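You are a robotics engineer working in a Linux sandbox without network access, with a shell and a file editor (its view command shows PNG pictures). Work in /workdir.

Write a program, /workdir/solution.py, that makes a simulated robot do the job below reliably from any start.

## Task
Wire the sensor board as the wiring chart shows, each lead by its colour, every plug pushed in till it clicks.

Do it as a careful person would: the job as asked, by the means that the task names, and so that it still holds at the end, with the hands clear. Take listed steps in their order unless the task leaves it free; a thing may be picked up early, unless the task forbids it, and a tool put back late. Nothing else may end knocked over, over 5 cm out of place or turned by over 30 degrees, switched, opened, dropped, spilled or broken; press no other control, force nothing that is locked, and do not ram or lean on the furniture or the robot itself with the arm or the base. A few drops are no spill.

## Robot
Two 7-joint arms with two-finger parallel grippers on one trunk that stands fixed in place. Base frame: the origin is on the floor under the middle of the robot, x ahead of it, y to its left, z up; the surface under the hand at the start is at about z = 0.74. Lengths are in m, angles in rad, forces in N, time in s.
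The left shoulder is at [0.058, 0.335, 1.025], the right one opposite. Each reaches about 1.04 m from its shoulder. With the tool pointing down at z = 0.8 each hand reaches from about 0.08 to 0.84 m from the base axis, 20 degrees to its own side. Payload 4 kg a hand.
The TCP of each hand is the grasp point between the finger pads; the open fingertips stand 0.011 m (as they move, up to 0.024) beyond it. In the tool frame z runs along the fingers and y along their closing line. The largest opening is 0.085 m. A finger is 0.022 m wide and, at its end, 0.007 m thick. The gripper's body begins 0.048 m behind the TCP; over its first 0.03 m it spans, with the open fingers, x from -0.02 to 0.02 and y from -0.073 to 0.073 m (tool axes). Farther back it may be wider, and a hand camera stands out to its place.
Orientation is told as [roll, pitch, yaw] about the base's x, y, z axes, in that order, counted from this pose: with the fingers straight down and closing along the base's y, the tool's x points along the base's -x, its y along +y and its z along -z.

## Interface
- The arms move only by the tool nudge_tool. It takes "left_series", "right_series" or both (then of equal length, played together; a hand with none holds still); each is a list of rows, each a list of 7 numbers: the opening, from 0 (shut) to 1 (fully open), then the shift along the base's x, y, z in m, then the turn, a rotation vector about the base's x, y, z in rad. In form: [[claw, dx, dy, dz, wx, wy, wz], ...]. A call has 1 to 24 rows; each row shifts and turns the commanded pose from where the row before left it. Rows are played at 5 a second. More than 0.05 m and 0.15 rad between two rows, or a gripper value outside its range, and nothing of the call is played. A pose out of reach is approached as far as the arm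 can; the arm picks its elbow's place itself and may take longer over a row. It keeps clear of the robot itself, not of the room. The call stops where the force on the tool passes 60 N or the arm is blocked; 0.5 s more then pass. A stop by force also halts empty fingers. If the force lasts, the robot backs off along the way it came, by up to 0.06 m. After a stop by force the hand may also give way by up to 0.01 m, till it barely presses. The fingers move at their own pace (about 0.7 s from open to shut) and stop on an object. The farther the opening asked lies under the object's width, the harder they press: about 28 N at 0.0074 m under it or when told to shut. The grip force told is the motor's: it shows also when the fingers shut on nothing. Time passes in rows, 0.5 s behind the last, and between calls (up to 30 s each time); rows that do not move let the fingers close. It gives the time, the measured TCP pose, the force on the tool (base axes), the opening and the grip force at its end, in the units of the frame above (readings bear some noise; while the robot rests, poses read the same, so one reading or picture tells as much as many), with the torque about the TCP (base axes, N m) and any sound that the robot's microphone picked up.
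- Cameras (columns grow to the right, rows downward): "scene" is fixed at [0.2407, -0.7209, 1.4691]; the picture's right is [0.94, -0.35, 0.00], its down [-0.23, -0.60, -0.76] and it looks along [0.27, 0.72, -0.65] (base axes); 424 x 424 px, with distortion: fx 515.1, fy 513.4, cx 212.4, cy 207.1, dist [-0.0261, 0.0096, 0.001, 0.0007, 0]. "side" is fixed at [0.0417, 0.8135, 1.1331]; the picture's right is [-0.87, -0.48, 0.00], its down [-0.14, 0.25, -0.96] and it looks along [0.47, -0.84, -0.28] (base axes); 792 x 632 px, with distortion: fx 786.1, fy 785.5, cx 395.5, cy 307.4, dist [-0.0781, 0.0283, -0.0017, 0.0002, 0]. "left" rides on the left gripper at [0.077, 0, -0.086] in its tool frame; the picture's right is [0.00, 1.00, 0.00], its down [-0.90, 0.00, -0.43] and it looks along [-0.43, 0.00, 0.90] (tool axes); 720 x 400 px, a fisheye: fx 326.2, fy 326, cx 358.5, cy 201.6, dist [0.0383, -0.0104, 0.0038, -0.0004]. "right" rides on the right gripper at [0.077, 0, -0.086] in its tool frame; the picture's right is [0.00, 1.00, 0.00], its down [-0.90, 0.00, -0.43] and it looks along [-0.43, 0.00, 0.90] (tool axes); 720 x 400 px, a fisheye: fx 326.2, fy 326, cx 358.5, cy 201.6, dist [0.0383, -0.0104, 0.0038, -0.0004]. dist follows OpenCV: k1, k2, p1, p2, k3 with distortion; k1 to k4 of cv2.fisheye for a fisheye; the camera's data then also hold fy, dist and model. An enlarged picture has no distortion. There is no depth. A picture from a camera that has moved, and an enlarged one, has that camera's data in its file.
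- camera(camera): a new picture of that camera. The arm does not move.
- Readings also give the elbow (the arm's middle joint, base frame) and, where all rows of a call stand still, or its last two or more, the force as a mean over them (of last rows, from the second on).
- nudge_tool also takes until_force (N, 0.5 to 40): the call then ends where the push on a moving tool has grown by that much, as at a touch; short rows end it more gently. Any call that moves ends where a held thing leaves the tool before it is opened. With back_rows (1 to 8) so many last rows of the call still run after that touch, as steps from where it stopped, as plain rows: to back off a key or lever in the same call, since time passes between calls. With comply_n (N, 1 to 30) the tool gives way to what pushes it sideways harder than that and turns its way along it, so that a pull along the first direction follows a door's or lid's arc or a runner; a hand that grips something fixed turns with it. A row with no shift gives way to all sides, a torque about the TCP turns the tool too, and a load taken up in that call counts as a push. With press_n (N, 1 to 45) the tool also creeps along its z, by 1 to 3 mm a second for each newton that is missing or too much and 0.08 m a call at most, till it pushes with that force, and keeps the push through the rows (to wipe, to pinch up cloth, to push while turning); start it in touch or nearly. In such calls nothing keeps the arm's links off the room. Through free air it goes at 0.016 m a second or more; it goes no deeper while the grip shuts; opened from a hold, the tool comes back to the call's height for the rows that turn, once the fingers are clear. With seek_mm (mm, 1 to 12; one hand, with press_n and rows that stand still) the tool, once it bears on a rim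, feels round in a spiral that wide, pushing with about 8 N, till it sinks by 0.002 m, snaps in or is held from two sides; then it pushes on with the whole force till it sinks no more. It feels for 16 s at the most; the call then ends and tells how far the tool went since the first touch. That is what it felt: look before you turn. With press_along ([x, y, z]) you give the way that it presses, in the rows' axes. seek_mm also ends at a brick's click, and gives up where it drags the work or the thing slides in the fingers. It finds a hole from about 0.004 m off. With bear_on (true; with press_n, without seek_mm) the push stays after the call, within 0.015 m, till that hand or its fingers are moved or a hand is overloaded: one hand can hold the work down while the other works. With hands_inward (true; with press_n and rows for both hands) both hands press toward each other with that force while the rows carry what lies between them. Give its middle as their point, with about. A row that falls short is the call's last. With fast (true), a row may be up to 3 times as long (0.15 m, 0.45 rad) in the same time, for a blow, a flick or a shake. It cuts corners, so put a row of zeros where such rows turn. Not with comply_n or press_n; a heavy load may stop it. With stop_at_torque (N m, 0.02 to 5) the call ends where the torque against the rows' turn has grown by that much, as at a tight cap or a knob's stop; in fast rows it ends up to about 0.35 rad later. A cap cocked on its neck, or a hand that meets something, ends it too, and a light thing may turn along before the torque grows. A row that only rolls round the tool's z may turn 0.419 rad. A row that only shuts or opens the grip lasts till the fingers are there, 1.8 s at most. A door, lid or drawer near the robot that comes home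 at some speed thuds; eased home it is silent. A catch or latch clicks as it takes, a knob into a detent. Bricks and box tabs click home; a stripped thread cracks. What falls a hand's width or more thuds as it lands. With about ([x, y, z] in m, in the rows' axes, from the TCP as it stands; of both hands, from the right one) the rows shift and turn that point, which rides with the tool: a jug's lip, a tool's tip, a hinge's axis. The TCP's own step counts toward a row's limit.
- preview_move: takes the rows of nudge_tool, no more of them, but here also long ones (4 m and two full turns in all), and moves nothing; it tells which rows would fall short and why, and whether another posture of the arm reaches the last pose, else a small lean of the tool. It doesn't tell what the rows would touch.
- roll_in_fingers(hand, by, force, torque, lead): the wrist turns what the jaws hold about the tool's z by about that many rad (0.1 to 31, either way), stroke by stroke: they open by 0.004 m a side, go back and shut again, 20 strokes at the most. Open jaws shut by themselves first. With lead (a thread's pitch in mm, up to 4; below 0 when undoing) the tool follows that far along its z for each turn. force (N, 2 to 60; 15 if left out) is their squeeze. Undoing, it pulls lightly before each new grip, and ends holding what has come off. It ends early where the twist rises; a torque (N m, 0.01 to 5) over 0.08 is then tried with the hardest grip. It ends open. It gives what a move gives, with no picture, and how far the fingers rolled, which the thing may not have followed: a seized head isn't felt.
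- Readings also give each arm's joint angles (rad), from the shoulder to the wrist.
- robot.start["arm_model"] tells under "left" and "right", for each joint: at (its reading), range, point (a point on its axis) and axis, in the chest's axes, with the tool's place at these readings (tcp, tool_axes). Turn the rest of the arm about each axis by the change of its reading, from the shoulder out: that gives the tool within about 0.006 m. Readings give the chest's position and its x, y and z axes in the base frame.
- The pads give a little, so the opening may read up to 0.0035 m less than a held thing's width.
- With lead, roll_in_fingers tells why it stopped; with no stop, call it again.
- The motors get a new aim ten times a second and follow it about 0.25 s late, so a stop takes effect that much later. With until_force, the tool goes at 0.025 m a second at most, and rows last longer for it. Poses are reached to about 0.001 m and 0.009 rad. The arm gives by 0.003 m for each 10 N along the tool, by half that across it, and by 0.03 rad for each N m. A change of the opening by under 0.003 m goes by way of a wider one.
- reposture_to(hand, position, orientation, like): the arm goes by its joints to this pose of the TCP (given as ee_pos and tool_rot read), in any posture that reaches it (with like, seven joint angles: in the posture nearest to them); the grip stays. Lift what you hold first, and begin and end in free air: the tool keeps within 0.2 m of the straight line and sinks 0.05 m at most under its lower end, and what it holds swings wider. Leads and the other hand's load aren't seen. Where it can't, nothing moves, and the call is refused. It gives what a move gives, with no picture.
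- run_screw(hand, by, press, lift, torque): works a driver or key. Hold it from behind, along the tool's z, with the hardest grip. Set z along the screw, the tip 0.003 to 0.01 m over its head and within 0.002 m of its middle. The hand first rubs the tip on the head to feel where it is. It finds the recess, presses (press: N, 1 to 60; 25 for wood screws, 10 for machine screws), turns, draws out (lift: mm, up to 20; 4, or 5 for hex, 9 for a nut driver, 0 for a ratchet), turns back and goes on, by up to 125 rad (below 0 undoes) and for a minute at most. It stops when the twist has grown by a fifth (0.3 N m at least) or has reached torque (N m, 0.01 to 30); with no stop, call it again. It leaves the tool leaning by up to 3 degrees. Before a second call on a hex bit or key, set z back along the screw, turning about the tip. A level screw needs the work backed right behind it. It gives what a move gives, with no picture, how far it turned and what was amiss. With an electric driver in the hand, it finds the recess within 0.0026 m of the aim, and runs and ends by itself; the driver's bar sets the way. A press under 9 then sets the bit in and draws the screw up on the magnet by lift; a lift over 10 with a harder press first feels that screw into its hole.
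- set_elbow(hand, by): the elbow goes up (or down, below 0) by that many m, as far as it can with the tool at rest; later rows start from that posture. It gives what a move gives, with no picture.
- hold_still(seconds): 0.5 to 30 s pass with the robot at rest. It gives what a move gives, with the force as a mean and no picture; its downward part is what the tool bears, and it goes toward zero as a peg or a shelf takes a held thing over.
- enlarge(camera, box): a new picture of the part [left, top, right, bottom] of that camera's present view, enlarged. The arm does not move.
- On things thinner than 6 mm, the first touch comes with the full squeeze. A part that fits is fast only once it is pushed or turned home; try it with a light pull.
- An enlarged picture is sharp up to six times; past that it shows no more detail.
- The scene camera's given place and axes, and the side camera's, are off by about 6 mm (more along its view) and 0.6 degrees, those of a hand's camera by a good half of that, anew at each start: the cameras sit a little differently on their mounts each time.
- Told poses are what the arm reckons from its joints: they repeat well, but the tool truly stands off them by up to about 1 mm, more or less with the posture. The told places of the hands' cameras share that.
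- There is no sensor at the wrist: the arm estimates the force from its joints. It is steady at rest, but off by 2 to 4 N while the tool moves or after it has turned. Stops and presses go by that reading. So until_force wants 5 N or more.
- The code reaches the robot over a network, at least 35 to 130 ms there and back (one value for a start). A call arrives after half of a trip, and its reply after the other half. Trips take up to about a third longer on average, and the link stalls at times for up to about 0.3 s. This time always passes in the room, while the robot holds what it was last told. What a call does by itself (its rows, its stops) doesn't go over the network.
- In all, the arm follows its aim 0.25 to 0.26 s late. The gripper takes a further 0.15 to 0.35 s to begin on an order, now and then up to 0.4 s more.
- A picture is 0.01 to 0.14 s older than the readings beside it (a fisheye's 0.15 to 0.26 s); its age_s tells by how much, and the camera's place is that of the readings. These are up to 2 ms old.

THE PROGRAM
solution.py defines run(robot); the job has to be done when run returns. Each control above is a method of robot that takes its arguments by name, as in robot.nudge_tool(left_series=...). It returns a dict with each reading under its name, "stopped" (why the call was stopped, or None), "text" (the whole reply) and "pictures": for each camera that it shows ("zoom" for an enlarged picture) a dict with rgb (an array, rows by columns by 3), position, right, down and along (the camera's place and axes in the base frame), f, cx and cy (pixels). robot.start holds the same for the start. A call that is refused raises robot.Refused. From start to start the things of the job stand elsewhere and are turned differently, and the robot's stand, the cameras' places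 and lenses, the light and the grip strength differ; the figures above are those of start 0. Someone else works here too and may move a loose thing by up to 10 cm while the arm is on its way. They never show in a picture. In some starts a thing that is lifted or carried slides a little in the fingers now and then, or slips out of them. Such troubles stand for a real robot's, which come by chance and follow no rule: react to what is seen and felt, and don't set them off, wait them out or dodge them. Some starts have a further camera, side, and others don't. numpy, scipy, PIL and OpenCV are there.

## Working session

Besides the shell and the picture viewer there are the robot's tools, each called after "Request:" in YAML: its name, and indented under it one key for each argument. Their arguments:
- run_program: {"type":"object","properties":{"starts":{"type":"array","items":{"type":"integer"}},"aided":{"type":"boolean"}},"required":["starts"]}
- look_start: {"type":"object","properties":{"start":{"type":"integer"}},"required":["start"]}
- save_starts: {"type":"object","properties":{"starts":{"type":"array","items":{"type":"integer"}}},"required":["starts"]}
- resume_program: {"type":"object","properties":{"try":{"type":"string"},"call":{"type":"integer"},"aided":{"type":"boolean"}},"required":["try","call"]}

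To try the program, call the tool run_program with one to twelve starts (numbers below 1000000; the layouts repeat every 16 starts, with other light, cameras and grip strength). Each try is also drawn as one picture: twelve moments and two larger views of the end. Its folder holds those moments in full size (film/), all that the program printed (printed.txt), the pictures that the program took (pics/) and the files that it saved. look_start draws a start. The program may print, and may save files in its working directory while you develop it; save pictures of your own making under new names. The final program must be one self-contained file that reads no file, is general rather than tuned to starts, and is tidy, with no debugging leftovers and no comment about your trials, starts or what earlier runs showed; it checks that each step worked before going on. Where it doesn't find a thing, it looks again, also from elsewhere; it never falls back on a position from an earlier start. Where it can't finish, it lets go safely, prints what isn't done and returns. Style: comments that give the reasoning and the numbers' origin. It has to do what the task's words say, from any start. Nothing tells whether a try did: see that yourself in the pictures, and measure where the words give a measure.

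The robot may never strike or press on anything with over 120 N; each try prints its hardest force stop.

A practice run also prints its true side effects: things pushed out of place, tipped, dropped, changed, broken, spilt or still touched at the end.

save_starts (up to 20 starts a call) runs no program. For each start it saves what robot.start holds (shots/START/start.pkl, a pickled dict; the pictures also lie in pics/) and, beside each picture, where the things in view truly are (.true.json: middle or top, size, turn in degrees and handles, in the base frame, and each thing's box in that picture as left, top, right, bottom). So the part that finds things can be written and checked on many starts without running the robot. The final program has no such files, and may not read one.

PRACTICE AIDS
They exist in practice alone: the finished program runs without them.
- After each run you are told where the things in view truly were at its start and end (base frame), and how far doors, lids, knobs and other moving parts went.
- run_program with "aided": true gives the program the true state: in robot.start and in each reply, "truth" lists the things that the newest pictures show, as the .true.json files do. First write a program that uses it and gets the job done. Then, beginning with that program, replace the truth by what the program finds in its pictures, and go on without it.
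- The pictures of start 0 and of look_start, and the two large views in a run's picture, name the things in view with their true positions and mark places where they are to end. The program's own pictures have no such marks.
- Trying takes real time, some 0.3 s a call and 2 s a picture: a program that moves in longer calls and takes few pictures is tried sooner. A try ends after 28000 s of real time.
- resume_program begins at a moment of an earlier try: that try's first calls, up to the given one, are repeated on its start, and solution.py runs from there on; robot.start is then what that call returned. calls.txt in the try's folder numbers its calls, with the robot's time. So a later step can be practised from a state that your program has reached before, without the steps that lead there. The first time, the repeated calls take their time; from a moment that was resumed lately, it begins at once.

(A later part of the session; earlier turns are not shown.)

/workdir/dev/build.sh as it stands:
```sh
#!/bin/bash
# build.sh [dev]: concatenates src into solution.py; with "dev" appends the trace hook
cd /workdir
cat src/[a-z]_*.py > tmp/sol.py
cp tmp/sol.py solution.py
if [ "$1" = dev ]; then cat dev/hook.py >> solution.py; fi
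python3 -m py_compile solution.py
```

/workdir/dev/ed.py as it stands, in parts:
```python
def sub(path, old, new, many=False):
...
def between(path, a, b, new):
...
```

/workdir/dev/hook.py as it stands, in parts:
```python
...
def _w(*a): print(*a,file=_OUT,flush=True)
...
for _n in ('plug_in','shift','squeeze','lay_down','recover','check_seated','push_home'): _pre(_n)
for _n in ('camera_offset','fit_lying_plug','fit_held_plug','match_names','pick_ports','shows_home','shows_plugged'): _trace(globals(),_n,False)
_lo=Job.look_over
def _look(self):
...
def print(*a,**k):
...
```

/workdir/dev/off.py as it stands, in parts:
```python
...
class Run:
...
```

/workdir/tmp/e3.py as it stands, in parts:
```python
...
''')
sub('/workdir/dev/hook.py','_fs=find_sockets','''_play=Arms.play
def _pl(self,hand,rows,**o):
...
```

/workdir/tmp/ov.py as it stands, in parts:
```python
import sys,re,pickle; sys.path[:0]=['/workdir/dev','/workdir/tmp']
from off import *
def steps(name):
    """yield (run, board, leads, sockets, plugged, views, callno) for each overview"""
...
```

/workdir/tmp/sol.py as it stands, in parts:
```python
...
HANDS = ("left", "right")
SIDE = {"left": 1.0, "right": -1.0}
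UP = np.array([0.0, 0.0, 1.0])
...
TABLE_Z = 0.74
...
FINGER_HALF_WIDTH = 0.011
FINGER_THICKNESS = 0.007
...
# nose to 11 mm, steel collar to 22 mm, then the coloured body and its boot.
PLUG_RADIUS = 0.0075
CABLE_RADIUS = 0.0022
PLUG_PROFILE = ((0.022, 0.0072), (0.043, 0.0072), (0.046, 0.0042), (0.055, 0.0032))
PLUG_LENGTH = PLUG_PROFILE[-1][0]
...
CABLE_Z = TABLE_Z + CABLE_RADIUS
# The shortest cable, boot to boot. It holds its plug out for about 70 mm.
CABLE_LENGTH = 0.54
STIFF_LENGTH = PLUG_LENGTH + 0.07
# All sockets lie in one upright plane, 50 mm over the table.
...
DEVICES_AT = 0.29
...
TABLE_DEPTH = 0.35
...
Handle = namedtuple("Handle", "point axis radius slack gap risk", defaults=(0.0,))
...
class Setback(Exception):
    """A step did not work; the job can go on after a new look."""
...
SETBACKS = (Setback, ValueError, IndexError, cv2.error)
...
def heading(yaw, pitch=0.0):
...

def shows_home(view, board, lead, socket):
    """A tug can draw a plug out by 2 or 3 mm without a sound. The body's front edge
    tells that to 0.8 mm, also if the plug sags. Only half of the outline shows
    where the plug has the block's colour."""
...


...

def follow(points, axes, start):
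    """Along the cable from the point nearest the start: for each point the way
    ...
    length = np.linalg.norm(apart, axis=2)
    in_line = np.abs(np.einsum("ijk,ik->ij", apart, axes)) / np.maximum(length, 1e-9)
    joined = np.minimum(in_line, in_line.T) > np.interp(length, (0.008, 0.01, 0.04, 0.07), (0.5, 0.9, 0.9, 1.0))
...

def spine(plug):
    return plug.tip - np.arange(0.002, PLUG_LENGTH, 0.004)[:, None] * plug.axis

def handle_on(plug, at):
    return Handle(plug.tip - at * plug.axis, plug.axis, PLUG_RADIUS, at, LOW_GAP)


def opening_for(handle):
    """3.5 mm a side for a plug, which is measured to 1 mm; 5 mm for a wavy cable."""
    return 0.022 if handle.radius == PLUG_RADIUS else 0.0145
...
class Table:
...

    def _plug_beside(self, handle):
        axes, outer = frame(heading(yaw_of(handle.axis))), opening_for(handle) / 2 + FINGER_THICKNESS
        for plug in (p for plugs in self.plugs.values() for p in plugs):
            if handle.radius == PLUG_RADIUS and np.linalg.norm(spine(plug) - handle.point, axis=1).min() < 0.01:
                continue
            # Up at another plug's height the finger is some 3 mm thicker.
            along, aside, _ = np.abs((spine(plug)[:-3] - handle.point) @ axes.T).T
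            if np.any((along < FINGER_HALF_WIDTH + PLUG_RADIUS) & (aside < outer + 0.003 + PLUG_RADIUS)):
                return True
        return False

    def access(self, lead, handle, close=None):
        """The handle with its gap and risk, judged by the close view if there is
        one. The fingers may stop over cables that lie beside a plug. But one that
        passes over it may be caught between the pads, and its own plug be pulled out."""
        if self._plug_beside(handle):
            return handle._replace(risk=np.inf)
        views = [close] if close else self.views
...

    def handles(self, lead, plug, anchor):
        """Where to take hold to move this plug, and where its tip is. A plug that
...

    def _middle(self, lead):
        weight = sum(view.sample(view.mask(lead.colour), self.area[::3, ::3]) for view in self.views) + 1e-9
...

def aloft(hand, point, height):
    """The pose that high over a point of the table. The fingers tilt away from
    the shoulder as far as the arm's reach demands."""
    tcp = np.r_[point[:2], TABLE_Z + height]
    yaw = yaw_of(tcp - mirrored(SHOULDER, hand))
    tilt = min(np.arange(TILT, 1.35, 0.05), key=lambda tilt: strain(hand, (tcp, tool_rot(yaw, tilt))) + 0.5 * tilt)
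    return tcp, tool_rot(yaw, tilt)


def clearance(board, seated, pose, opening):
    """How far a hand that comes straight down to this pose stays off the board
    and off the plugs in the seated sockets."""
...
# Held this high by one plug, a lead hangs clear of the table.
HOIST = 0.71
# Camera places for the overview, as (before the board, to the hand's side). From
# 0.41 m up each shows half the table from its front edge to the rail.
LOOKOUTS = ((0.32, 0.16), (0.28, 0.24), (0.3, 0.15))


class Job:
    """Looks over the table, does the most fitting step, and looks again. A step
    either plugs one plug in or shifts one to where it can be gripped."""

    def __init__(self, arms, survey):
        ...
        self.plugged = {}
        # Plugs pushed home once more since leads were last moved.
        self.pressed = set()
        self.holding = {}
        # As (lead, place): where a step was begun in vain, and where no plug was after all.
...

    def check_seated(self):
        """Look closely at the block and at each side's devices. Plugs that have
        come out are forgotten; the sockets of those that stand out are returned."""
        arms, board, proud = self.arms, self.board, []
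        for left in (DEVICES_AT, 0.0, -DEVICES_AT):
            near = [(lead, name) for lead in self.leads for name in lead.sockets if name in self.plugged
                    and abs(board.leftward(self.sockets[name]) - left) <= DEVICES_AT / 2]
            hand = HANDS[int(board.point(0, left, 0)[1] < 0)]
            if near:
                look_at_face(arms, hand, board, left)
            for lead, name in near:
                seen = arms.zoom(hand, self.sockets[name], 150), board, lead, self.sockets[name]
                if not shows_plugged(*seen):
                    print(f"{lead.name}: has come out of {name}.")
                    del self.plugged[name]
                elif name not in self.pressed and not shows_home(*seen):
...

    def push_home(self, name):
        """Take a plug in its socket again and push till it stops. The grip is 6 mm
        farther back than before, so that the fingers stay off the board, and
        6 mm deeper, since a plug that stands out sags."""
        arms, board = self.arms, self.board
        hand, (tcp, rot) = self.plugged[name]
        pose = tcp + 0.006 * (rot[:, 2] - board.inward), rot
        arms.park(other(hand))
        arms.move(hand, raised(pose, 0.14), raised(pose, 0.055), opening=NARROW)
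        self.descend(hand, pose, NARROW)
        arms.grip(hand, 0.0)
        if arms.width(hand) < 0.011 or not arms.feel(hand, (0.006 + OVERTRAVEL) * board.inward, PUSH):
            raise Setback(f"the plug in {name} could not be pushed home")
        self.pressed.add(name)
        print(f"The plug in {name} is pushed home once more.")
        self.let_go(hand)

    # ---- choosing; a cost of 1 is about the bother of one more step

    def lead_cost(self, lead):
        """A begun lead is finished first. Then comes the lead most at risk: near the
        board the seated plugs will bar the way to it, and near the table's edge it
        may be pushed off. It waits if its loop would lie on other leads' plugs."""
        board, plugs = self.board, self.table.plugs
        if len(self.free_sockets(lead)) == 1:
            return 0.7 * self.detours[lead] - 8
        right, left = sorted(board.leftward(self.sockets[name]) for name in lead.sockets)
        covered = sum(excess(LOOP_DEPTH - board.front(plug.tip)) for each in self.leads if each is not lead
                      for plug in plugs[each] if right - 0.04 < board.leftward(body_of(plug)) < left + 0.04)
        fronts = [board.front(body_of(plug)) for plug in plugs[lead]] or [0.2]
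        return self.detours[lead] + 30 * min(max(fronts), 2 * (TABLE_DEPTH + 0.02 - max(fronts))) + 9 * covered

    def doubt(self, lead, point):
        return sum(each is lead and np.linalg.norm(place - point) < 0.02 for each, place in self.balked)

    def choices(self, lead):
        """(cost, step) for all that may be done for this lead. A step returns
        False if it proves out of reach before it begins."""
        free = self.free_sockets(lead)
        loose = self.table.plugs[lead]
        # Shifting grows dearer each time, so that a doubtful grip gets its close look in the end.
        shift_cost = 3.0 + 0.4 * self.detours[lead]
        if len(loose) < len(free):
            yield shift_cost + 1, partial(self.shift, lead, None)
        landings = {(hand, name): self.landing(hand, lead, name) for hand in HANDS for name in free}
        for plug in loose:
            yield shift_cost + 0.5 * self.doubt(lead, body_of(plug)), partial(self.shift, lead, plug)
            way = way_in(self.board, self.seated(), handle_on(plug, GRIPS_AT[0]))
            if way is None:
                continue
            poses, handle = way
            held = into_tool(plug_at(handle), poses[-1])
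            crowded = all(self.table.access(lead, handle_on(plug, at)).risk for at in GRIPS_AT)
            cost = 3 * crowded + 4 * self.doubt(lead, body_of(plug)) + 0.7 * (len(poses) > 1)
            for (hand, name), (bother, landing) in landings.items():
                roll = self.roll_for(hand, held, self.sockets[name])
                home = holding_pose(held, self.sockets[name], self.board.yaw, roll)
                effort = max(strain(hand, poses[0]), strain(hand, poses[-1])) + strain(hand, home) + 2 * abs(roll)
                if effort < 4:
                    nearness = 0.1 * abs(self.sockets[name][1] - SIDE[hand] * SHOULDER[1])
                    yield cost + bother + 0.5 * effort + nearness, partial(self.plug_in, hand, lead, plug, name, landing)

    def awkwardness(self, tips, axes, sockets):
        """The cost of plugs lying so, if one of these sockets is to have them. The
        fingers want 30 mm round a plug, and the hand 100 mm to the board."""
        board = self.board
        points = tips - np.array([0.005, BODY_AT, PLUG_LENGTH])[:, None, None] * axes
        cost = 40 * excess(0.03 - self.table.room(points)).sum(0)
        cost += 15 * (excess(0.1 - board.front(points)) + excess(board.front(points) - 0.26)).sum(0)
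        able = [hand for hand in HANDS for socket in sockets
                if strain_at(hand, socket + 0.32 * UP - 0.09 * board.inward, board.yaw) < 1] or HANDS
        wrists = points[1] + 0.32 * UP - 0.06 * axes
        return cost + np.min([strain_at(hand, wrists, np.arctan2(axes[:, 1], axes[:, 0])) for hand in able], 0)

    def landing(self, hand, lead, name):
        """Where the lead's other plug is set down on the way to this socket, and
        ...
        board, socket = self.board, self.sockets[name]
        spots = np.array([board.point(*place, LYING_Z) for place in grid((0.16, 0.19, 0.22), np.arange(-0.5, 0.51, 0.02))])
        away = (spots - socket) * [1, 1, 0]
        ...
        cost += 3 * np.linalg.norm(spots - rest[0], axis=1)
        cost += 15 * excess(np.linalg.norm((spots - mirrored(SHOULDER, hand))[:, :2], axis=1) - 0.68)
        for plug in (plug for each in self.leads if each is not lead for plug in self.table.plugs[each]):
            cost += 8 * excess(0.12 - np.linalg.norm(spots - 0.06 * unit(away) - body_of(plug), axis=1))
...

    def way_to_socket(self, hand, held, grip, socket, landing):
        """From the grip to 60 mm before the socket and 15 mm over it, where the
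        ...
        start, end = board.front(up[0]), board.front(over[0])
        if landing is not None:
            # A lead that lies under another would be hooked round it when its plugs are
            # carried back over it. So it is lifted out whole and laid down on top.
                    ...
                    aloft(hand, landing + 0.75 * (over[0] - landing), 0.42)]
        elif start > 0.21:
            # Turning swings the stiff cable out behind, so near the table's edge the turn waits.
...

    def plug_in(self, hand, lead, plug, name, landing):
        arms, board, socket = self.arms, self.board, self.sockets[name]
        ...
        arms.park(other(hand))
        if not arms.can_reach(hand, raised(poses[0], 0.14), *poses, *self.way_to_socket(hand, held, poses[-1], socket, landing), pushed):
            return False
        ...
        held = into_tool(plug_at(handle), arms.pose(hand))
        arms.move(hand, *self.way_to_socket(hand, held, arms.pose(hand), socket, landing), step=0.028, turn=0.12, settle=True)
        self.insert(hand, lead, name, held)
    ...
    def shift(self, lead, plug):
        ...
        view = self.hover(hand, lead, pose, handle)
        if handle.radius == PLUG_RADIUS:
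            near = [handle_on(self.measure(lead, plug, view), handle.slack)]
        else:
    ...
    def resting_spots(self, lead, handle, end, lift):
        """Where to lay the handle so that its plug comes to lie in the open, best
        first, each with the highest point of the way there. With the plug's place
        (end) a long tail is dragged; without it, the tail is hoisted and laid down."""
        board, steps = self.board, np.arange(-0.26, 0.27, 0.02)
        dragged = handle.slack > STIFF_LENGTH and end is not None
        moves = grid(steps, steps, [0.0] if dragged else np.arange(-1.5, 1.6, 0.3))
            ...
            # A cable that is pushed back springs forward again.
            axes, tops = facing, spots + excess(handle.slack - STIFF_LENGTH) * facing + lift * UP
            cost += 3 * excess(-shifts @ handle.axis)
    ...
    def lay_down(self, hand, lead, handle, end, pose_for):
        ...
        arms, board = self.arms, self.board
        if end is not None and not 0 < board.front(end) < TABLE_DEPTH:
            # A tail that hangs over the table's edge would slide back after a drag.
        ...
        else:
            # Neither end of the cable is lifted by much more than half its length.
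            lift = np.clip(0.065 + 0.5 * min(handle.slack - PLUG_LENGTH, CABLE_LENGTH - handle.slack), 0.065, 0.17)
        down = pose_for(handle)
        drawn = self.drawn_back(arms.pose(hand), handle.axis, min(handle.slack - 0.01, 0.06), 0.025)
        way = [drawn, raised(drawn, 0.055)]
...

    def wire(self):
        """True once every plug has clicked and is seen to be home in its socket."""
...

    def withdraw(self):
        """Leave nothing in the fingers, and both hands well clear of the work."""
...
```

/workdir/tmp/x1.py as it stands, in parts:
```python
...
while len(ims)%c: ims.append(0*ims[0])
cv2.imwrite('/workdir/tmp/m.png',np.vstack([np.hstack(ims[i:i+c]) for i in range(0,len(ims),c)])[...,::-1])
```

```bash
cd /workdir && python3 - <<'E'
import json,glob,cv2
for f in sorted(glob.glob('runs/020_start108/pics/*zoom.png'))[:6]:
    j=json.load(open(f[:-3]+'json')); print(f[-14:],cv2.imread(f).shape,j['f'])
E
cat dev/resume.py; cat dev/ed.py
```

```text
s/015_zoom.png (720, 720, 3) 446.9
s/017_zoom.png (720, 720, 3) 465.6
s/023_zoom.png (720, 720, 3) 447.7
s/026_zoom.png (720, 720, 3) 463.7
s/031_zoom.png (720, 720, 3) 446.9
s/036_zoom.png (720, 720, 3) 447.7
# resume.py RUN CALL: dev build that takes the job up after that trace call (a nudge with both hands empty)
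import sys,re,subprocess; sys.path.insert(0,'/workdir/dev')
subprocess.run(['/workdir/dev/build.sh','dev'])
from off import *
name,call=sys.argv[1],int(sys.argv[2]); r=Run(name); j=pickle.load(open(r.f+'/job.pkl','rb'))
lines=open(r.f+'/trace.txt').read().split('\n')
nums=[int(l.split()[0]) for l in lines if l[:1].isdigit() and l.split()[0].isdigit() and 'REFUSED' not in l]
plugged={}; n=0
for l in lines:
    m=re.match(r'(\d+) ',l)
    if m: n=int(m.group(1))
    if n>call: break
    m=re.match(r'PRINT .*clicked into (.*)\.',l)
    if m:
        _,kw,rep=r.log[nums.index(n)+1]; h='left' if 'left_series' in kw else 'right'
        plugged[m.group(1)]=(h,rep[h+'_ee_pos'],rpy(rep[h+'_tool_rot']).tolist())
    m=re.match(r'PRINT .*come out of (.*)\.',l)
    if m: plugged.pop(m.group(1))
D=dict(grey={h:r.grey[h].tolist() for h in S.HANDS},off={h:r.off[h].tolist() for h in S.HANDS},middle=j['middle'].tolist(),yaw=j['yaw'],leads=j['leads'],sockets={k:v.tolist() for k,v in j['sockets'].items()},plugged=plugged)
open('/workdir/solution.py','a').write(f'''
_D={D!r}
def _run(robot):
    robot.start=dict(robot.hold_still(seconds=0.5)); robot.start['pictures']={{h:robot.camera(camera=h)['pictures'][h] for h in HANDS}}
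    arms=Arms(robot); arms.grey=_D['grey']; arms.offset={{h:np.array(v) for h,v in _D['off'].items()}}
    arms.opening={{h:min(arms.width(h),MAX_OPENING) for h in HANDS}}
    sv=Survey(arms); sv.board=Board(_D['middle'],_D['yaw']); sv.leads=[Lead(n,Colour(*c),s) for n,c,s in _D['leads']]; sv.sockets={{k:np.array(v) for k,v in _D['sockets'].items()}}
    job=Job(arms,sv); job.plugged={{k:(h,(np.array(t),np.array(R))) for k,(h,t,R) in _D['plugged'].items()}}
    done=job.wire(); job.withdraw(); print('done',done)
''')
def sub(path, old, new, many=False):
    s=open(path).read(); assert s.count(old)>=1, (path, old[:70]); assert many or s.count(old)==1, (path,'many',old[:70])
    open(path,'w').write(s.replace(old,new))
def between(path, a, b, new):
    s=open(path).read(); i=s.index(a); j=s.index(b,i) if b else len(s); open(path,'w').write(s[:i]+new+s[j:])
A,B,C,D,E,F,G,H,I=('/workdir/src/'+n for n in 'a_head.py b_view.py c_board.py d_plug.py e_table.py f_arms.py g_grip.py h_survey.py i_job.py'.split())
```

```bash
cd /workdir
cp -r src old/src_v7
cat > tmp/x3.py <<'E'
import sys; sys.path[:0]=['/workdir/dev','/workdir/tmp']
from ov import *
from scipy.sparse.csgraph import dijkstra
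def path(points,axes,start):
    apart = points[None] - points[:, None]
    length = np.linalg.norm(apart, axis=2)
    in_line = np.abs(np.einsum("ijk,ik->ij", apart, axes)) / np.maximum(length, 1e-9)
    joined = np.minimum(in_line, in_line.T) > np.interp(length, (0.008, 0.01, 0.04, 0.07), (0.5, 0.9, 0.9, 1.0))
    first = np.linalg.norm(points - start, axis=1).argmin()
    way, before = dijkstra((length**1.5) * joined, indices=first, return_predecessors=True)
    return way,before
ims=[]
for run in sys.argv[1:]:
    r,board,leads,sockets,plugged,views,n=next(iter(steps(run)))
    T=S.Table(views(),board,{l:[] for l in leads},[])
    for v in T.views:
        rgb=cv2.GaussianBlur(v.picture['rgb'].astype(np.float32),(0,0),.3)
        cp={l:S.cable_points(v,l.colour,T.area) for l in leads}
        col={l:np.median(np.stack([v.sample(rgb[...,k],cp[l][0]) for k in range(3)],-1),0) for l in leads if len(cp[l][0])}
        marks=[]
        for l in leads:
            if not T.plugs[l] or T.view_of(T._middle(l)) is not v: continue
            for p in T.plugs[l][:]:
                pts,ax=cp[l]; way,bef=path(pts,ax,p.tip-.06*p.axis)
                k=np.flatnonzero(bef>=0)
                line=np.concatenate([np.linspace(pts[i],pts[bef[i]],int(np.linalg.norm(pts[i]-pts[bef[i]])/.001)+2) for i in k])
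                c=np.stack([v.sample(rgb[...,k],line) for k in range(3)],-1)
                for o in col:
                    if o is l: continue
                    near=np.linalg.norm(line[:,None]-cp[o][0],axis=2).min(1)<.008
                    d=col[o]-col[l]; t=(c-col[l])@d/(d@d)
                    for q,tt in zip(line[near&(t>.3)],t[near&(t>.3)]): marks.append((q,l,o,tt))
        # cluster
        marks.sort(key=lambda m:-m[3]); kept=[]
        for m in marks:
            if all(np.linalg.norm(m[0]-k[0])>.008 or k[1]is not m[1] for k in kept): kept.append(m)
        sites=[]
        for m in kept:
            if all(np.linalg.norm(m[0]-s)>.025 for s in sites): sites.append(m[0])
        for s in sites:
            a=S.sheet(s+[.035,.035,0],[0,-1,0],[-1,0,0],.07,.07,.00035); p=v.project(a).astype(np.float32)
            im=cv2.remap(v.picture['rgb'],p[...,0],p[...,1],cv2.INTER_CUBIC)[:200,:200].copy()
            y=12
            for q,l,o,tt in kept:
                u=(s[1]+.035-q[1])/.00035,(s[0]+.035-q[0])/.00035
                if 0<u[0]<200 and 0<u[1]<200:
                    cv2.circle(im,(int(u[0]),int(u[1])),2,(255,255,255) if tt>.55 else (0,0,0),-1)
                    cv2.putText(im,f"{l.name[-1]}<{o.name[-1]} {tt:.2f} @{int(u[0])},{int(u[1])}",(2,y),0,.4,(255,255,255),1); y+=12
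            cv2.putText(im,run[-3:],(2,195),0,.4,(255,255,0),1); ims.append(im)
c=9
while len(ims)%c: ims.append(0*ims[0])
cv2.imwrite('/workdir/tmp/m.png',np.vstack([np.hstack(ims[i:i+c]) for i in range(0,len(ims),c)])[...,::-1])
E
python3 tmp/x3.py 020_start1{00,01,03,04,05,06,07,08,09,10,11}
```

```text
(no output)
```

View /workdir/tmp/m.png

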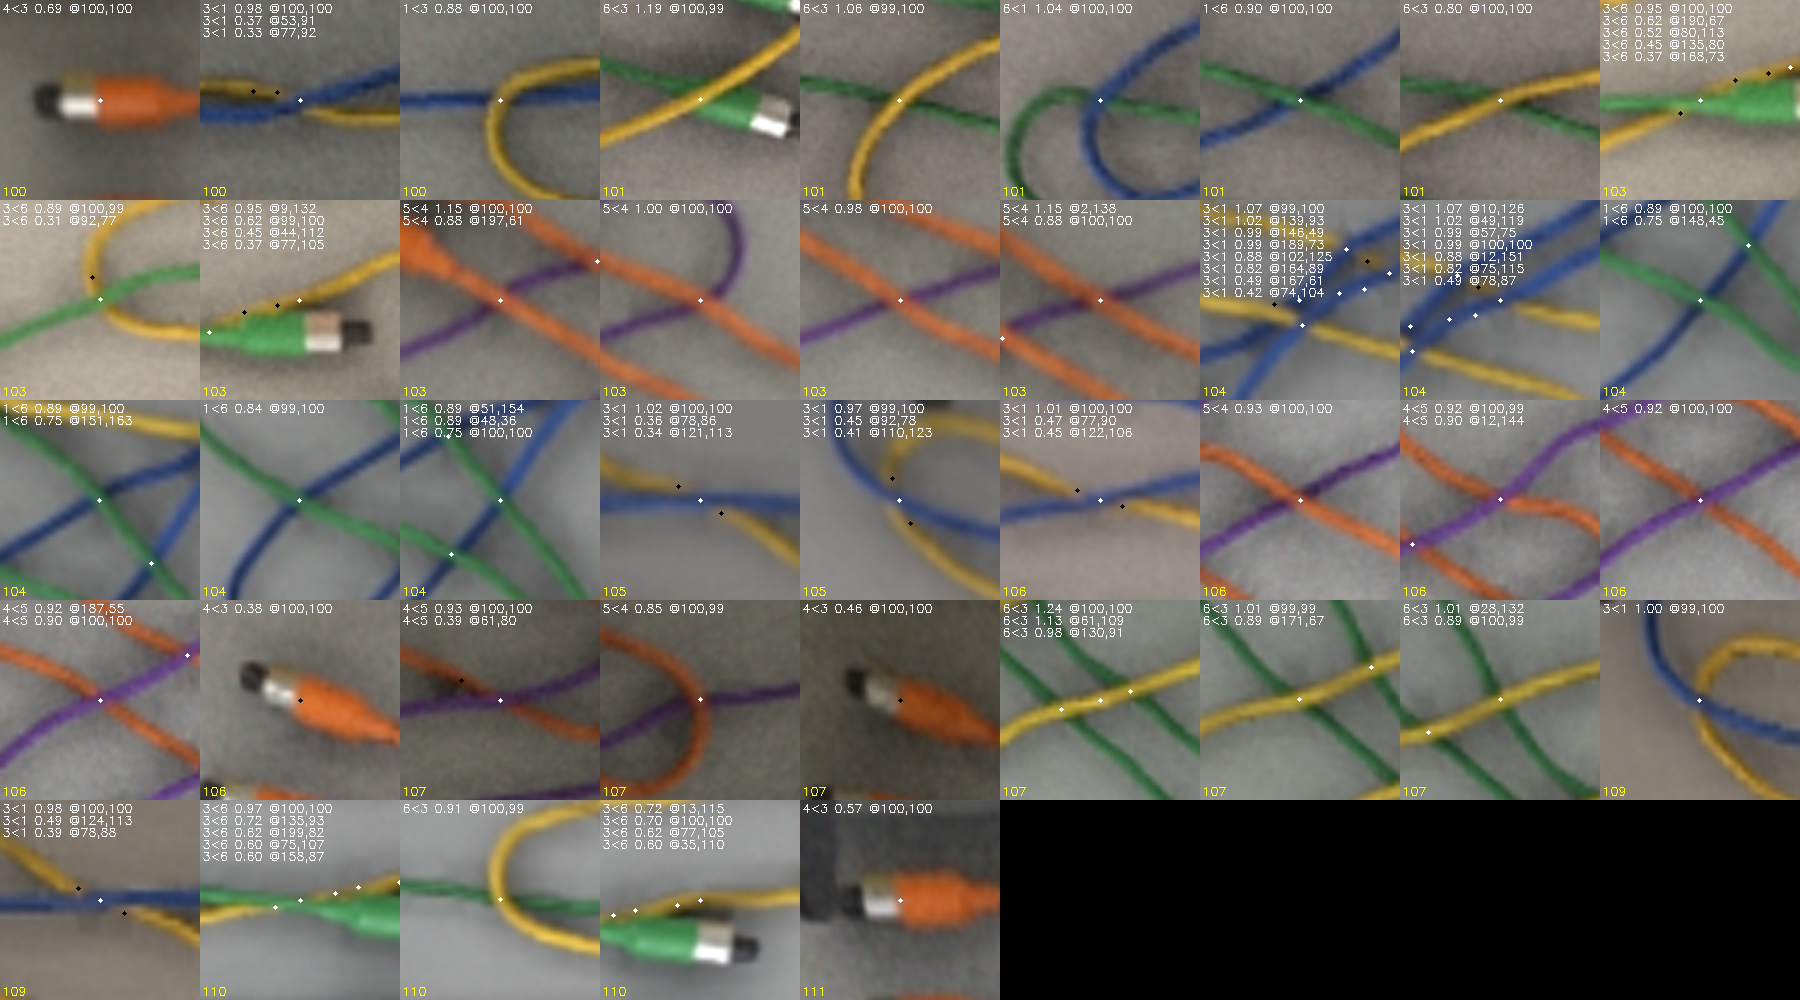

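```bash
cd /workdir && python3 - <<'E'
import re,pickle,sys
sys.path[:0]=['/workdir/dev','/workdir/tmp']
from off import *
for run in ('020_start105','020_start104'):
    j=pickle.load(open(f'runs/{run}/job.pkl','rb')); b=S.Board(j['middle'],j['yaw']); r=Run(run)
    L=open(f'runs/{run}/trace.txt').read().split('\n')
    nums=[int(l.split()[0]) for l in L if l[:1].isdigit() and l.split()[0].isdigit() and 'REFUSED' not in l]
    on=False
    fl=lambda p:f'{1000*b.front(np.array(p)):.0f}/{1000*b.leftward(np.array(p)):.0f}/{1000*(p[2]-.74):.0f}'
    for l in L:
        m=re.match(r'## lay_down \[(\w+), lead 6, H\((\[.*?\]) yaw (-?\d+) s ([\d.]+).*?\), (.*)\]',l)
        if m:
            on=m[1]; e=eval(m[5]); print('\n',run[-3:],on[0],fl(eval(m[2])+[.74]),'yaw',m[3],'s',m[4],'end',e and fl(e),end=' : ')
        elif on and re.match(r'\d+ nudge',l):
            _,kw,rep=r.log[nums.index(int(l.split()[0]))+1]; rows=np.array(kw[on+'_series'])
            if len(rows)>8 and rows[0,0]==0:
                P=np.array(rep[on+'_ee_pos'])-rows[:,1:4].sum(0)+np.cumsum(rows[:,1:4],0)
                print('top',fl(P[P[:,2].argmax()]),'to',fl(P[-1]),'yaw %.0f'%np.degrees(rep[on+'_tool_rot'][2]),end=' ')
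        elif l.startswith('PRINT'): on=False
E
```

```text
 105 l 344/-111/0 yaw -166 s 0.256 end 271/-344/2 : top 187/-38/189 to 83/10/43 yaw -166 
 105 l 344/-7/0 yaw -162 s 0.198 end 448/8/2 : top 210/-255/200 to 184/-187/42 yaw -111 
 105 l 344/-132/0 yaw -141 s 0.236 end 289/-346/2 : top 245/-95/180 to 181/-71/44 yaw -141 
 105 l 334/-62/0 yaw -135 s 0.253 end 394/53/2 : top 189/-217/256 to 227/-175/161 yaw -49 
 105 r 344/49/0 yaw -178 s 0.205 end 339/237/2 : top 211/26/164 to 123/10/43 yaw -178 
 105 l 343/-33/0 yaw -158 s 0.251 end 289/-217/2 : top 258/52/186 to 202/108/43 yaw -158 
 105 l 336/41/0 yaw -178 s 0.234 end 319/-163/2 : top 215/65/179 to 135/81/44 yaw -178 
 105 r 211/33/0 yaw 125 s 0.332 end 330/229/2 : top 150/-64/192 to 110/-128/43 yaw 125 
 105 l 344/-42/0 yaw 169 s 0.189 end 319/-201/2 : top 272/114/155 to 224/218/43 yaw 168 
 105 r 361/127/0 yaw -179 s 0.150 end 255/213/2 : top 392/167/117 to 360/127/25 yaw -179 
 105 r 339/123/0 yaw 161 s 0.171 end 255/210/2 : top 302/51/146 to 278/3/43 yaw 161 
 105 l 336/12/0 yaw -168 s 0.227 end 344/-190/2 : top 204/72/174 to 116/112/44 yaw -167 
 104 r 192/-127/0 yaw -164 s 0.402 end 554/-300/2 : 
 104 l 272/-152/0 yaw -169 s 0.314 end 524/-333/2 : 
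 104 r 176/-128/0 yaw -177 s 0.411 end 520/-333/2 : 
 104 r 156/-130/0 yaw -179 s 0.424 end 541/-289/2 : 
 104 r 133/-102/0 yaw -133 s 0.468 end 555/-290/2 : 
 104 l 316/-167/0 yaw -165 s 0.259 end 549/-281/2 : top 250/-139/260 to 238/-36/89 yaw -96 
 104 l 322/-60/0 yaw 176 s 0.270 end 550/-129/2 : top 140/-64/271 to 132/-6/179 yaw -97 
 104 l 256/-66/0 yaw -153 s 0.070 end 326/-74/2 : top 215/33/97 to 215/33/44 yaw 155 
```

```bash
cd /workdir && cat > tmp/e1.py <<'E'
import sys; sys.path.insert(0,'/workdir/dev')
from ed import *
sub(A,'''PLUG_RADIUS = 0.0075
''','''PLUG_RADIUS = 0.0075
NOSE_RADIUS = 0.004
''')
sub(A,'''# The shortest cable, boot to boot. It holds its plug out for about 70 mm.
CABLE_LENGTH = 0.54
''','''# The shortest and the longest cable, boot to boot. It holds its plug out for about 70 mm.
CABLE_LENGTH, LONGEST_CABLE = 0.54, 0.61
''')
between(D,'\n\ndef shows_home',None,'')
# --- table
between(E,'def follow(','def spine(','''def links(points, axes):
    """The distances between a cable's points, and which pairs are in line with
    each other. A straight line bridges a gap, such as that under another lead."""
    apart = points[None] - points[:, None]
    length = np.linalg.norm(apart, axis=2)
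    in_line = np.abs(np.einsum("ijk,ik->ij", apart, axes)) / np.maximum(length, 1e-9)
    return length, np.minimum(in_line, in_line.T) > np.interp(length, (0.008, 0.01, 0.04, 0.07), (0.5, 0.9, 0.9, 1.0))


def middle_line(points, axes):
    """The cable's points, and more of them across its gaps."""
    length, joined = links(points, axes)
    # A gap is a link whose middle is no nearer to any other point than to its ends.
    gaps = [(i, j) for i, j in np.argwhere(np.triu(joined) & (length < 0.05))
            if np.linalg.norm(points - (points[i] + points[j]) / 2, axis=1).min() > 0.45 * length[i, j]]
    return np.vstack([points] + [np.linspace(points[i], points[j], 7)[1:-1] for i, j in gaps])


def follow(points, axes, start):
    """Along the cable from the point nearest the start: for each point the way
    there, the direction onward, and whether that is sure. A jump that is not in
    line may lead to the strand alongside, so it is made only where nothing else goes on."""
    length, joined = links(points, axes)
    first = np.linalg.norm(points - start, axis=1).argmin()
    way, before = dijkstra(length * joined, indices=first, return_predecessors=True)
    sure = np.isfinite(way)
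    while not np.isfinite(way).all():
        last = np.where(np.isfinite(way), way, -1).argmax()
        landing = np.where(np.isfinite(way), np.inf, length[last]).argmin()
        joined[last, landing] = joined[landing, last] = True
        way, before = dijkstra(length * joined, indices=first, return_predecessors=True)
    behind = np.where(before[:, None] >= 0, points[before * (before >= 0)], start)
    onward = np.where(np.sum((points - behind) * axes, 1)[:, None] < 0, -axes, axes)
    return way + np.linalg.norm(points[first] - start), onward, sure


''')
sub(E,'''def handle_on(plug, at):
    return Handle(plug.tip - at * plug.axis, plug.axis, PLUG_RADIUS, at, LOW_GAP)
''','''def boot_end(plug):
    return plug.tip - PLUG_LENGTH * plug.axis


def handle_on(plug, at):
    return Handle(plug.tip - at * plug.axis, plug.axis, PLUG_RADIUS if at > 0 else NOSE_RADIUS, at, LOW_GAP)
''')
sub(E,'''    """3.5 mm a side for a plug, which is measured to 1 mm; 5 mm for a wavy cable."""''','''    """3.5 mm a side for a plug or its nose, which are measured to 1 mm; 5 mm for a wavy cable."""''')
between(E,'    def _plug_beside(','    def access(','''    def _plug_beside(self, handle):
        axes, outer = frame(heading(yaw_of(handle.axis))), opening_for(handle) / 2 + FINGER_THICKNESS
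        for plug in (p for plugs in self.plugs.values() for p in plugs):
            if handle.slack < PLUG_LENGTH and np.linalg.norm(spine(plug) - handle.point, axis=1).min() < 0.01:
                continue
            along, aside, _ = np.abs((spine(plug)[:-3] - handle.point) @ axes.T).T
            if handle.radius == NOSE_RADIUS:
                # A finger fits between two noses, so only collar and body count.
                beside = (along[3:] < FINGER_HALF_WIDTH + 0.002) & (aside[3:] < outer + PLUG_RADIUS)
            else:
                # Up at another plug's height the finger is some 3 mm thicker.
                beside = (along < FINGER_HALF_WIDTH + PLUG_RADIUS) & (aside < outer + 0.003 + PLUG_RADIUS)
            if beside.any():
                return True
        return False

''')
between(E,'    def handles(','    def _middle(','''    def _cable(self, lead, view):
        points, axes = cable_points(view, lead.colour, self.area)
        for plug in self.plugs[lead]:
            clear = np.linalg.norm(points[:, None] - spine(plug), axis=2).min(1) > 0.012
            points, axes = points[clear], axes[clear]
        return points, axes

    def lie(self, lead, plug):
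        """Where the cable behind this plug folds back, the leads that lie on it up to
        there, and those that lie on the rest. A crossing has the upper lead's colour."""
        view = self.view_of(body_of(plug) - 0.1 * plug.axis)
        points, axes = self._cable(lead, view)
        if len(points) < 5:
            return boot_end(plug), set(), set()
        way = follow(points, axes, boot_end(plug))[0]
        fold = np.where(way < LONGEST_CABLE / 2, np.linalg.norm(points - plug.tip, axis=1), 0).argmax()
        line = middle_line(points, axes)
        near = way[np.linalg.norm(line[:, None] - points, axis=2).argmin(1)] < way[fold]
        hidden = {each: view.sample(view.mask(each.colour), line) > 0.7 for each in self.leads if each is not lead}
        return points[fold], *({each for each in hidden if hidden[each][part].any()} for part in (near, ~near))

    def handles(self, lead, plug, anchor):
        """Where to take hold to move this plug, and where its tip is. A plug that
        is not seen (None) is taken to lie on beyond the cable's far end."""
        middle = body_of(plug) if plug else self._middle(lead)
        view = self.view_of(middle)
        points, axes = self._cable(lead, view)
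        handles = [handle_on(plug, at) for at in (0.033, 0.025, 0.017, 0.04)] if plug else []
        if handles and self._plug_beside(handles[0]):
            # The pads take 8 mm of the 11 mm nose.
            handles.append(handle_on(plug, -0.003))
        if len(points) < 5:
            return handles, middle
        if plug:
            way, onward, followed = follow(points, axes, boot_end(plug))
            slack, toward, end = way + PLUG_LENGTH, -onward, plug.tip
        else:
            known = [boot_end(each) for each in self.plugs[lead]]
            start = anchor if anchor is not None else (known + [points[self.board.front(points).argmin()]])[0]
            way, toward, followed = follow(points, axes, view.on_plane(view.project(start), CABLE_Z * UP, UP))
            slack = max(CABLE_LENGTH, way[followed].max()) - way + PLUG_LENGTH
            last = np.where(slack > 0, way, 0).argmax()
            end = points[last] + slack[last] * toward[last]
            inside = self.board.front(points) < TABLE_DEPTH - 0.005
            if inside.any() and not inside[np.where(followed, way, 0).argmax()]:
                # A tail that hangs over the edge slides back unless all of it is drawn up.
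                end = points[np.where(inside & followed, way, 0).argmax()]
                slack = LONGEST_CABLE - way + PLUG_LENGTH
        # The pads stay behind the boot, and on the table.
        good = (slack > PLUG_LENGTH + FINGER_HALF_WIDTH) & (self.board.front(points) > 0.03)
        good &= np.array([on_table(view, square(point, 0.015)).mean() > 0.7 for point in points], bool)
        # A stretch that is in the air shows elsewhere in the other view.
        lying = np.all([each.sample(cv2.dilate(each.mask(lead.colour), disc(5)), points, 1.0) > 0.2 for each in self.views], 0)
        risk = 2.0 - followed - lying
        return handles + [Handle(points[i], toward[i], CABLE_RADIUS, slack[i], 0.0, risk[i]) for i in np.flatnonzero(good)], end

''')
between(G,'def aloft(','def clearance(','''def aloft(hand, point, height):
    """The pose that high over a point of the table. The higher it is, the more the
    fingers tilt away from the shoulder: so the arm reaches, and the lead hangs straight down."""
    tcp = np.r_[point[:2], TABLE_Z + height]
    yaw = yaw_of(tcp - mirrored(SHOULDER, hand))
    tilt = min(np.arange(TILT, 1.35, 0.05),
               key=lambda tilt: strain(hand, (tcp, tool_rot(yaw, tilt))) + 0.5 * abs(tilt - TILT - 1.4 * height))
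    return tcp, tool_rot(yaw, tilt)


''')
# --- job
sub(I,'''HOIST = 0.71
''','''HOIST = 0.71
# At that height the hand gets this far from its shoulder, seen from above.
HOIST_REACH = 0.68
''')
sub(I,'''        # Plugs pushed home once more since leads were last moved.
        self.pressed = set()
''','''        # Since leads were last moved: 1 for each failed try to push a plug home, 2 for a good one.
        self.pressed = Counter()
''')
between(I,'    def check_seated(','    # ---- choosing','''    def check_seated(self):
        """Look closely at the block and at each side's devices, and forget the plugs that have come out."""
        arms, board = self.arms, self.board
        for left in (DEVICES_AT, 0.0, -DEVICES_AT):
            near = [(lead, name) for lead in self.leads for name in lead.sockets if name in self.plugged
                    and abs(board.leftward(self.sockets[name]) - left) <= DEVICES_AT / 2]
            hand = HANDS[int(board.point(0, left, 0)[1] < 0)]
            if near:
                look_at_face(arms, hand, board, left)
            for lead, name in near:
                if not shows_plugged(arms.zoom(hand, self.sockets[name], 150), board, lead, self.sockets[name]):
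                    print(f"{lead.name}: has come out of {name}.")
                    del self.plugged[name]

''')
between(I,'    def choices(','    def awkwardness(','''    def choices(self, lead):
        """(cost, step) for all that may be done for this lead. A step returns
        False if it proves out of reach before it begins."""
        free = self.free_sockets(lead)
        loose = self.table.plugs[lead]
        # Shifting grows dearer each time, so that a doubtful grip gets its close look in the end.
        shift_cost = 3.0 + 0.4 * self.detours[lead]
        if len(loose) < len(free):
            yield shift_cost + 1, partial(self.shift, lead, None)
        landings = {(hand, name): self.landing(hand, lead, name) for hand in HANDS for name in free}
        for plug in loose:
            burden, foot = self.extraction(lead, plug)
            yield burden + shift_cost + 0.5 * self.doubt(lead, body_of(plug)), partial(self.shift, lead, plug)
            way = way_in(self.board, self.seated(), handle_on(plug, GRIPS_AT[0]))
            if way is None:
                continue
            poses, handle = way
            held = into_tool(plug_at(handle), poses[-1])
            crowded = all(self.table.access(lead, handle_on(plug, at)).risk for at in GRIPS_AT)
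            cost = burden + 3 * crowded + 4 * self.doubt(lead, body_of(plug)) + 0.7 * (len(poses) > 1)
            for (hand, name), (bother, landing) in landings.items():
                roll = self.roll_for(hand, held, self.sockets[name])
                home = holding_pose(held, self.sockets[name], self.board.yaw, roll)
                effort = max(strain(hand, poses[0]), strain(hand, poses[-1])) + strain(hand, home) + 2 * abs(roll)
                flight = None
                if foot is not None:
                    short = beyond_hoist(hand, foot)
                    bother += short * (4 + 8 * burden)
                    flight = foot - short * self.board.left * np.sign(foot[1] - SIDE[hand] * SHOULDER[1]), landing
                if effort < 4:
                    nearness = 0.1 * abs(self.sockets[name][1] - SIDE[hand] * SHOULDER[1])
                    yield cost + bother + 0.5 * effort + nearness, partial(self.plug_in, hand, lead, plug, name, flight)

    def extraction(self, lead, plug):
        """The cost of taking a wholly loose lead by this plug, and the place over which
        it is then hoisted; none if it stays low. The cable keeps its fold, which is a
        hook: hoisted from under a loose lead, it may fling that off the table. So the
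        plug's strand should lie on top and be peeled back to over the fold; the
        other strand then slides out lengthwise."""
        if len(self.free_sockets(lead)) < 2:
            return 0.0, None
        fold, on_strand, on_rest = self.table.lie(lead, plug)
        unplugged = {each for each in self.leads if not self.seated(each)}
        if on_strand & unplugged or on_strand and on_rest & unplugged:
            return 8.0, None
        # Peeled back over a plugged lead, the strand would wind round it.
        foot = body_of(plug) if on_strand else fold
        foot = self.board.point(np.clip(self.board.front(foot), 0.13, 0.19), np.clip(self.board.leftward(foot), -0.48, 0.48), TABLE_Z)
        return 0.5 * bool(on_strand) + 2.5 * bool(on_rest & unplugged), foot

''')
sub(I,'grid((0.16, 0.19, 0.22), np.arange','grid((0.13, 0.16), np.arange')
sub(I,'''        cost += 15 * excess(np.linalg.norm((spots - mirrored(SHOULDER, hand))[:, :2], axis=1) - 0.68)
''','''        cost += 15 * beyond_hoist(hand, spots)
''')
sub(I,'''

class Job:''','''

def beyond_hoist(hand, points):
    return excess(np.linalg.norm((points - mirrored(SHOULDER, hand))[..., :2], axis=-1) - HOIST_REACH)


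class Job:''')
sub(I,'def way_to_socket(self, hand, held, grip, socket, landing):','def way_to_socket(self, hand, held, grip, socket, flight):')
between(I,'        if landing is not None:\n','        elif start > 0.21','''        if flight is not None:
            # A lead that lies under another would be hooked round it when its plugs are
            # carried back over it. So it is lifted out whole and laid down on top.
            foot, landing = flight
            way += [aloft(hand, up[0] + 0.35 * (foot - up[0]), 0.22), aloft(hand, foot, 0.36), aloft(hand, foot, HOIST),
                    aloft(hand, landing, HOIST), aloft(hand, landing + 0.75 * (over[0] - landing), 0.42)]
''')
sub(I,'def plug_in(self, hand, lead, plug, name, landing):','def plug_in(self, hand, lead, plug, name, flight):')
sub(I,'poses[-1], socket, landing), pushed)','poses[-1], socket, flight), pushed)')
sub(I,'arms.pose(hand), socket, landing), step','arms.pose(hand), socket, flight), step')
sub(I,'''        if handle.radius == PLUG_RADIUS:
            near = [handle_on(self''','''        if handle.slack < PLUG_LENGTH:
            near = [handle_on(self''')
between(I,'        if end is not None and not 0 < board.front(end)','        down = pose_for(handle)','''        # Neither end of the cable is lifted by much more than half its length.
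        lift = np.clip(0.065 + 0.5 * min(handle.slack - PLUG_LENGTH, CABLE_LENGTH - handle.slack), 0.065, 0.17)
''')
sub(I,'''each with the highest point of the way there. With the plug's place
        (end) a long tail is dragged; without it, the tail is hoisted and laid down."""''','''each with the highest point of the way there. end is where the plug is."""''')
sub(I,'dragged = handle.slack > STIFF_LENGTH and end is not None','dragged = handle.slack > STIFF_LENGTH')
sub(I,'axes, tops = facing, spots + excess(handle.slack - STIFF_LENGTH) * facing + lift * UP','axes, tops = facing, spots + lift * UP')
sub(I,'min(handle.slack - 0.01, 0.06), 0.025)','np.clip(handle.slack - 0.01, 0.0, 0.06), 0.025)')
between(I,'    def wire(','    def withdraw(','''    def push_home(self, name):
        """Take a plug in its socket again and push till it stops. The grip is 6 mm
        farther back than before, so that the fingers stay off the board, and
        6 mm deeper, since a plug that stands out sags."""
        arms, board = self.arms, self.board
        hand, (tcp, rot) = self.plugged[name]
        pose = tcp + 0.006 * (rot[:, 2] - board.inward), rot
        self.pressed[name] += 1
        arms.park(other(hand))
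        arms.move(hand, raised(pose, 0.14), raised(pose, 0.055), opening=NARROW)
        self.descend(hand, pose, NARROW)
        arms.grip(hand, 0.0)
        if arms.width(hand) < 0.011 or not arms.feel(hand, (0.006 + OVERTRAVEL) * board.inward, PUSH):
            raise Setback(f"the plug in {name} could not be pushed home")
        self.pressed[name] += 1
        self.let_go(hand)

    def finish(self):
        """A tug by a later lead can draw a plug out by a few mm, without a sound and
        too little to be seen for sure. So each is pushed home once more."""
        self.check_seated()
        if not self.open_sockets():
            for name in sorted(self.plugged, key=lambda name: (self.plugged[name][0], -self.sockets[name][1])):
                if self.pressed[name] < 2:
                    self.push_home(name)
            self.check_seated()
        return not self.open_sockets()

    def wire(self):
        """True once every plug has clicked and is seen in its socket."""
        for _ in range(MOST_STEPS):
            try:
                if self.setbacks:
                    self.recover()
                # A latch that lets go is heard to pop.
                if self.arms.heard("pop"):
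                    self.check_seated()
                if self.open_sockets():
                    self.pressed.clear()
                    self.advance()
                elif self.finish():
                    return True
                self.setbacks = 0
            except (*SETBACKS, self.arms.robot.Refused) as setback:
                print(f"Setback: {setback}.")
                self.setbacks += 1
        return False

''')
sub('/workdir/dev/hook.py',"'shows_home',","")
sub('/workdir/dev/hook.py',"_lo=Job.look_over","""_ex=Job.extraction
def _extr(self,lead,plug):
    r=_ex(self,lead,plug)
    if len(self.free_sockets(lead))==2: _w('   > extr',lead.name[-1],f'{self.board.front(body_of(plug))*1000:.0f}',r[0],None if r[1] is None else f'{self.board.front(r[1])*1000:.0f}/{self.board.leftward(r[1])*1000:.0f}')
    return r
Job.extraction=_extr
_lo=Job.look_over""")
E
python3 tmp/e1.py && dev/build.sh dev && cat > tmp/x4.py <<'E'
import sys,time; sys.path[:0]=['/workdir/dev','/workdir/tmp']
from ov import *
for run in sys.argv[1:]:
    r,board,leads,sockets,plugged,views,n=next(iter(steps(run)))
    T=S.Table(views(),board,{l:[] for l in leads},[]); t=time.time()
    print(run[-3:],end=' ')
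    for l in leads:
        for p in sorted(T.plugs[l],key=lambda p:board.front(p.tip)):
            f,a,b=T.lie(l,p)
            print(f"{l.name[-1]}({1000*board.front(f):.0f}/{1000*board.leftward(f):.0f})"+''.join(x.name[-1] for x in a)+'|'+''.join(x.name[-1] for x in b),end=' ')
    print(round(time.time()-t,1))
E
python3 tmp/x4.py 020_start1{00,01,02,03,04,05,06,07,08,09,10,11}
```

```text
100 1(84/457)|3 1(84/457)3| 3(124/340)| 3(116/338)| 4(84/-388)| 4(72/-388)| 5(180/-426)| 5(172/-424)| 6(220/414)| 6(212/412)| 1.3
101 1(192/381)| 1(188/383)| 3(292/289)| 3(286/291)| 4(52/-422)| 4(52/-422)| 5(336/-426)| 5(336/-426)| 6(184/410)31|3 1.2
102 1(64/426)| 1(60/426)| 3(260/324)| 3(252/326)| 4(88/-300)| 4(36/-354)| 5(140/-354)| 5(140/-354)| 6(384/403)| 6(384/403)| 1.2
103 1(83/363)| 1(76/363)| 3(275/367)| 3(275/367)| 4(244/-438)| 4(244/-438)| 5(124/-310)|4 5(124/-310)4| 6(372/482)| 6(372/482)| 1.3
104 1(224/379)6| 1(224/379)6| 3(88/396)1| 3(84/395)1| 4(44/-396)| 4(44/-396)| 5(375/-390)| 5(375/-390)| 6(100/419)| 6(100/419)| 1.3
105 1(82/309)| 1(28/370)| 3(52/349)1| 3(52/349)|1 4(214/-470)| 4(214/-470)| 5(299/-298)| 5(299/-298)| 6(281/419)| 6(276/419)| 1.2
106 1(108/337)| 1(124/343)| 3(132/360)| 3(128/359)| 4(241/-346)5|5 4(236/-348)5|5 5(132/-366)| 5(124/-362)| 6(348/444)| 6(348/444)| 1.3
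107 1(46/376)| 1(16/398)| 3(256/440)| 3(256/440)| 4(209/-330)| 4(204/-332)| 5(200/-421)4| 5(200/-421)|4 6(84/364)3| 6(84/364)3| 1.2
108 1(92/331)| 1(92/331)| 3(208/479)| 3(204/480)| 4(44/-384)| 4(28/-396)| 5(311/-346)| 5(311/-346)| 6(347/483)| 6(347/483)| 1.1
109 1(77/272)| 1(36/314)| 3(56/294)1|1 3(56/294)1|1 4(144/-412)| 4(140/-412)| 5(232/-502)| 5(220/-502)| 6(164/379)| 6(156/375)| 1.3
110 1(72/393)| 1(64/393)| 3(232/298)|6 3(232/298)6| 4(44/-459)| 4(28/-467)| 5(388/-362)| 5(382/-366)| 6(256/424)3| 6(248/424)|3 1.2
111 1(16/286)| 1(16/286)| 3(120/355)| 3(120/355)| 4(52/-326)| 4(44/-326)| 5(256/-379)| 5(248/-379)| 6(304/423)| 6(292/423)| 1.2
```

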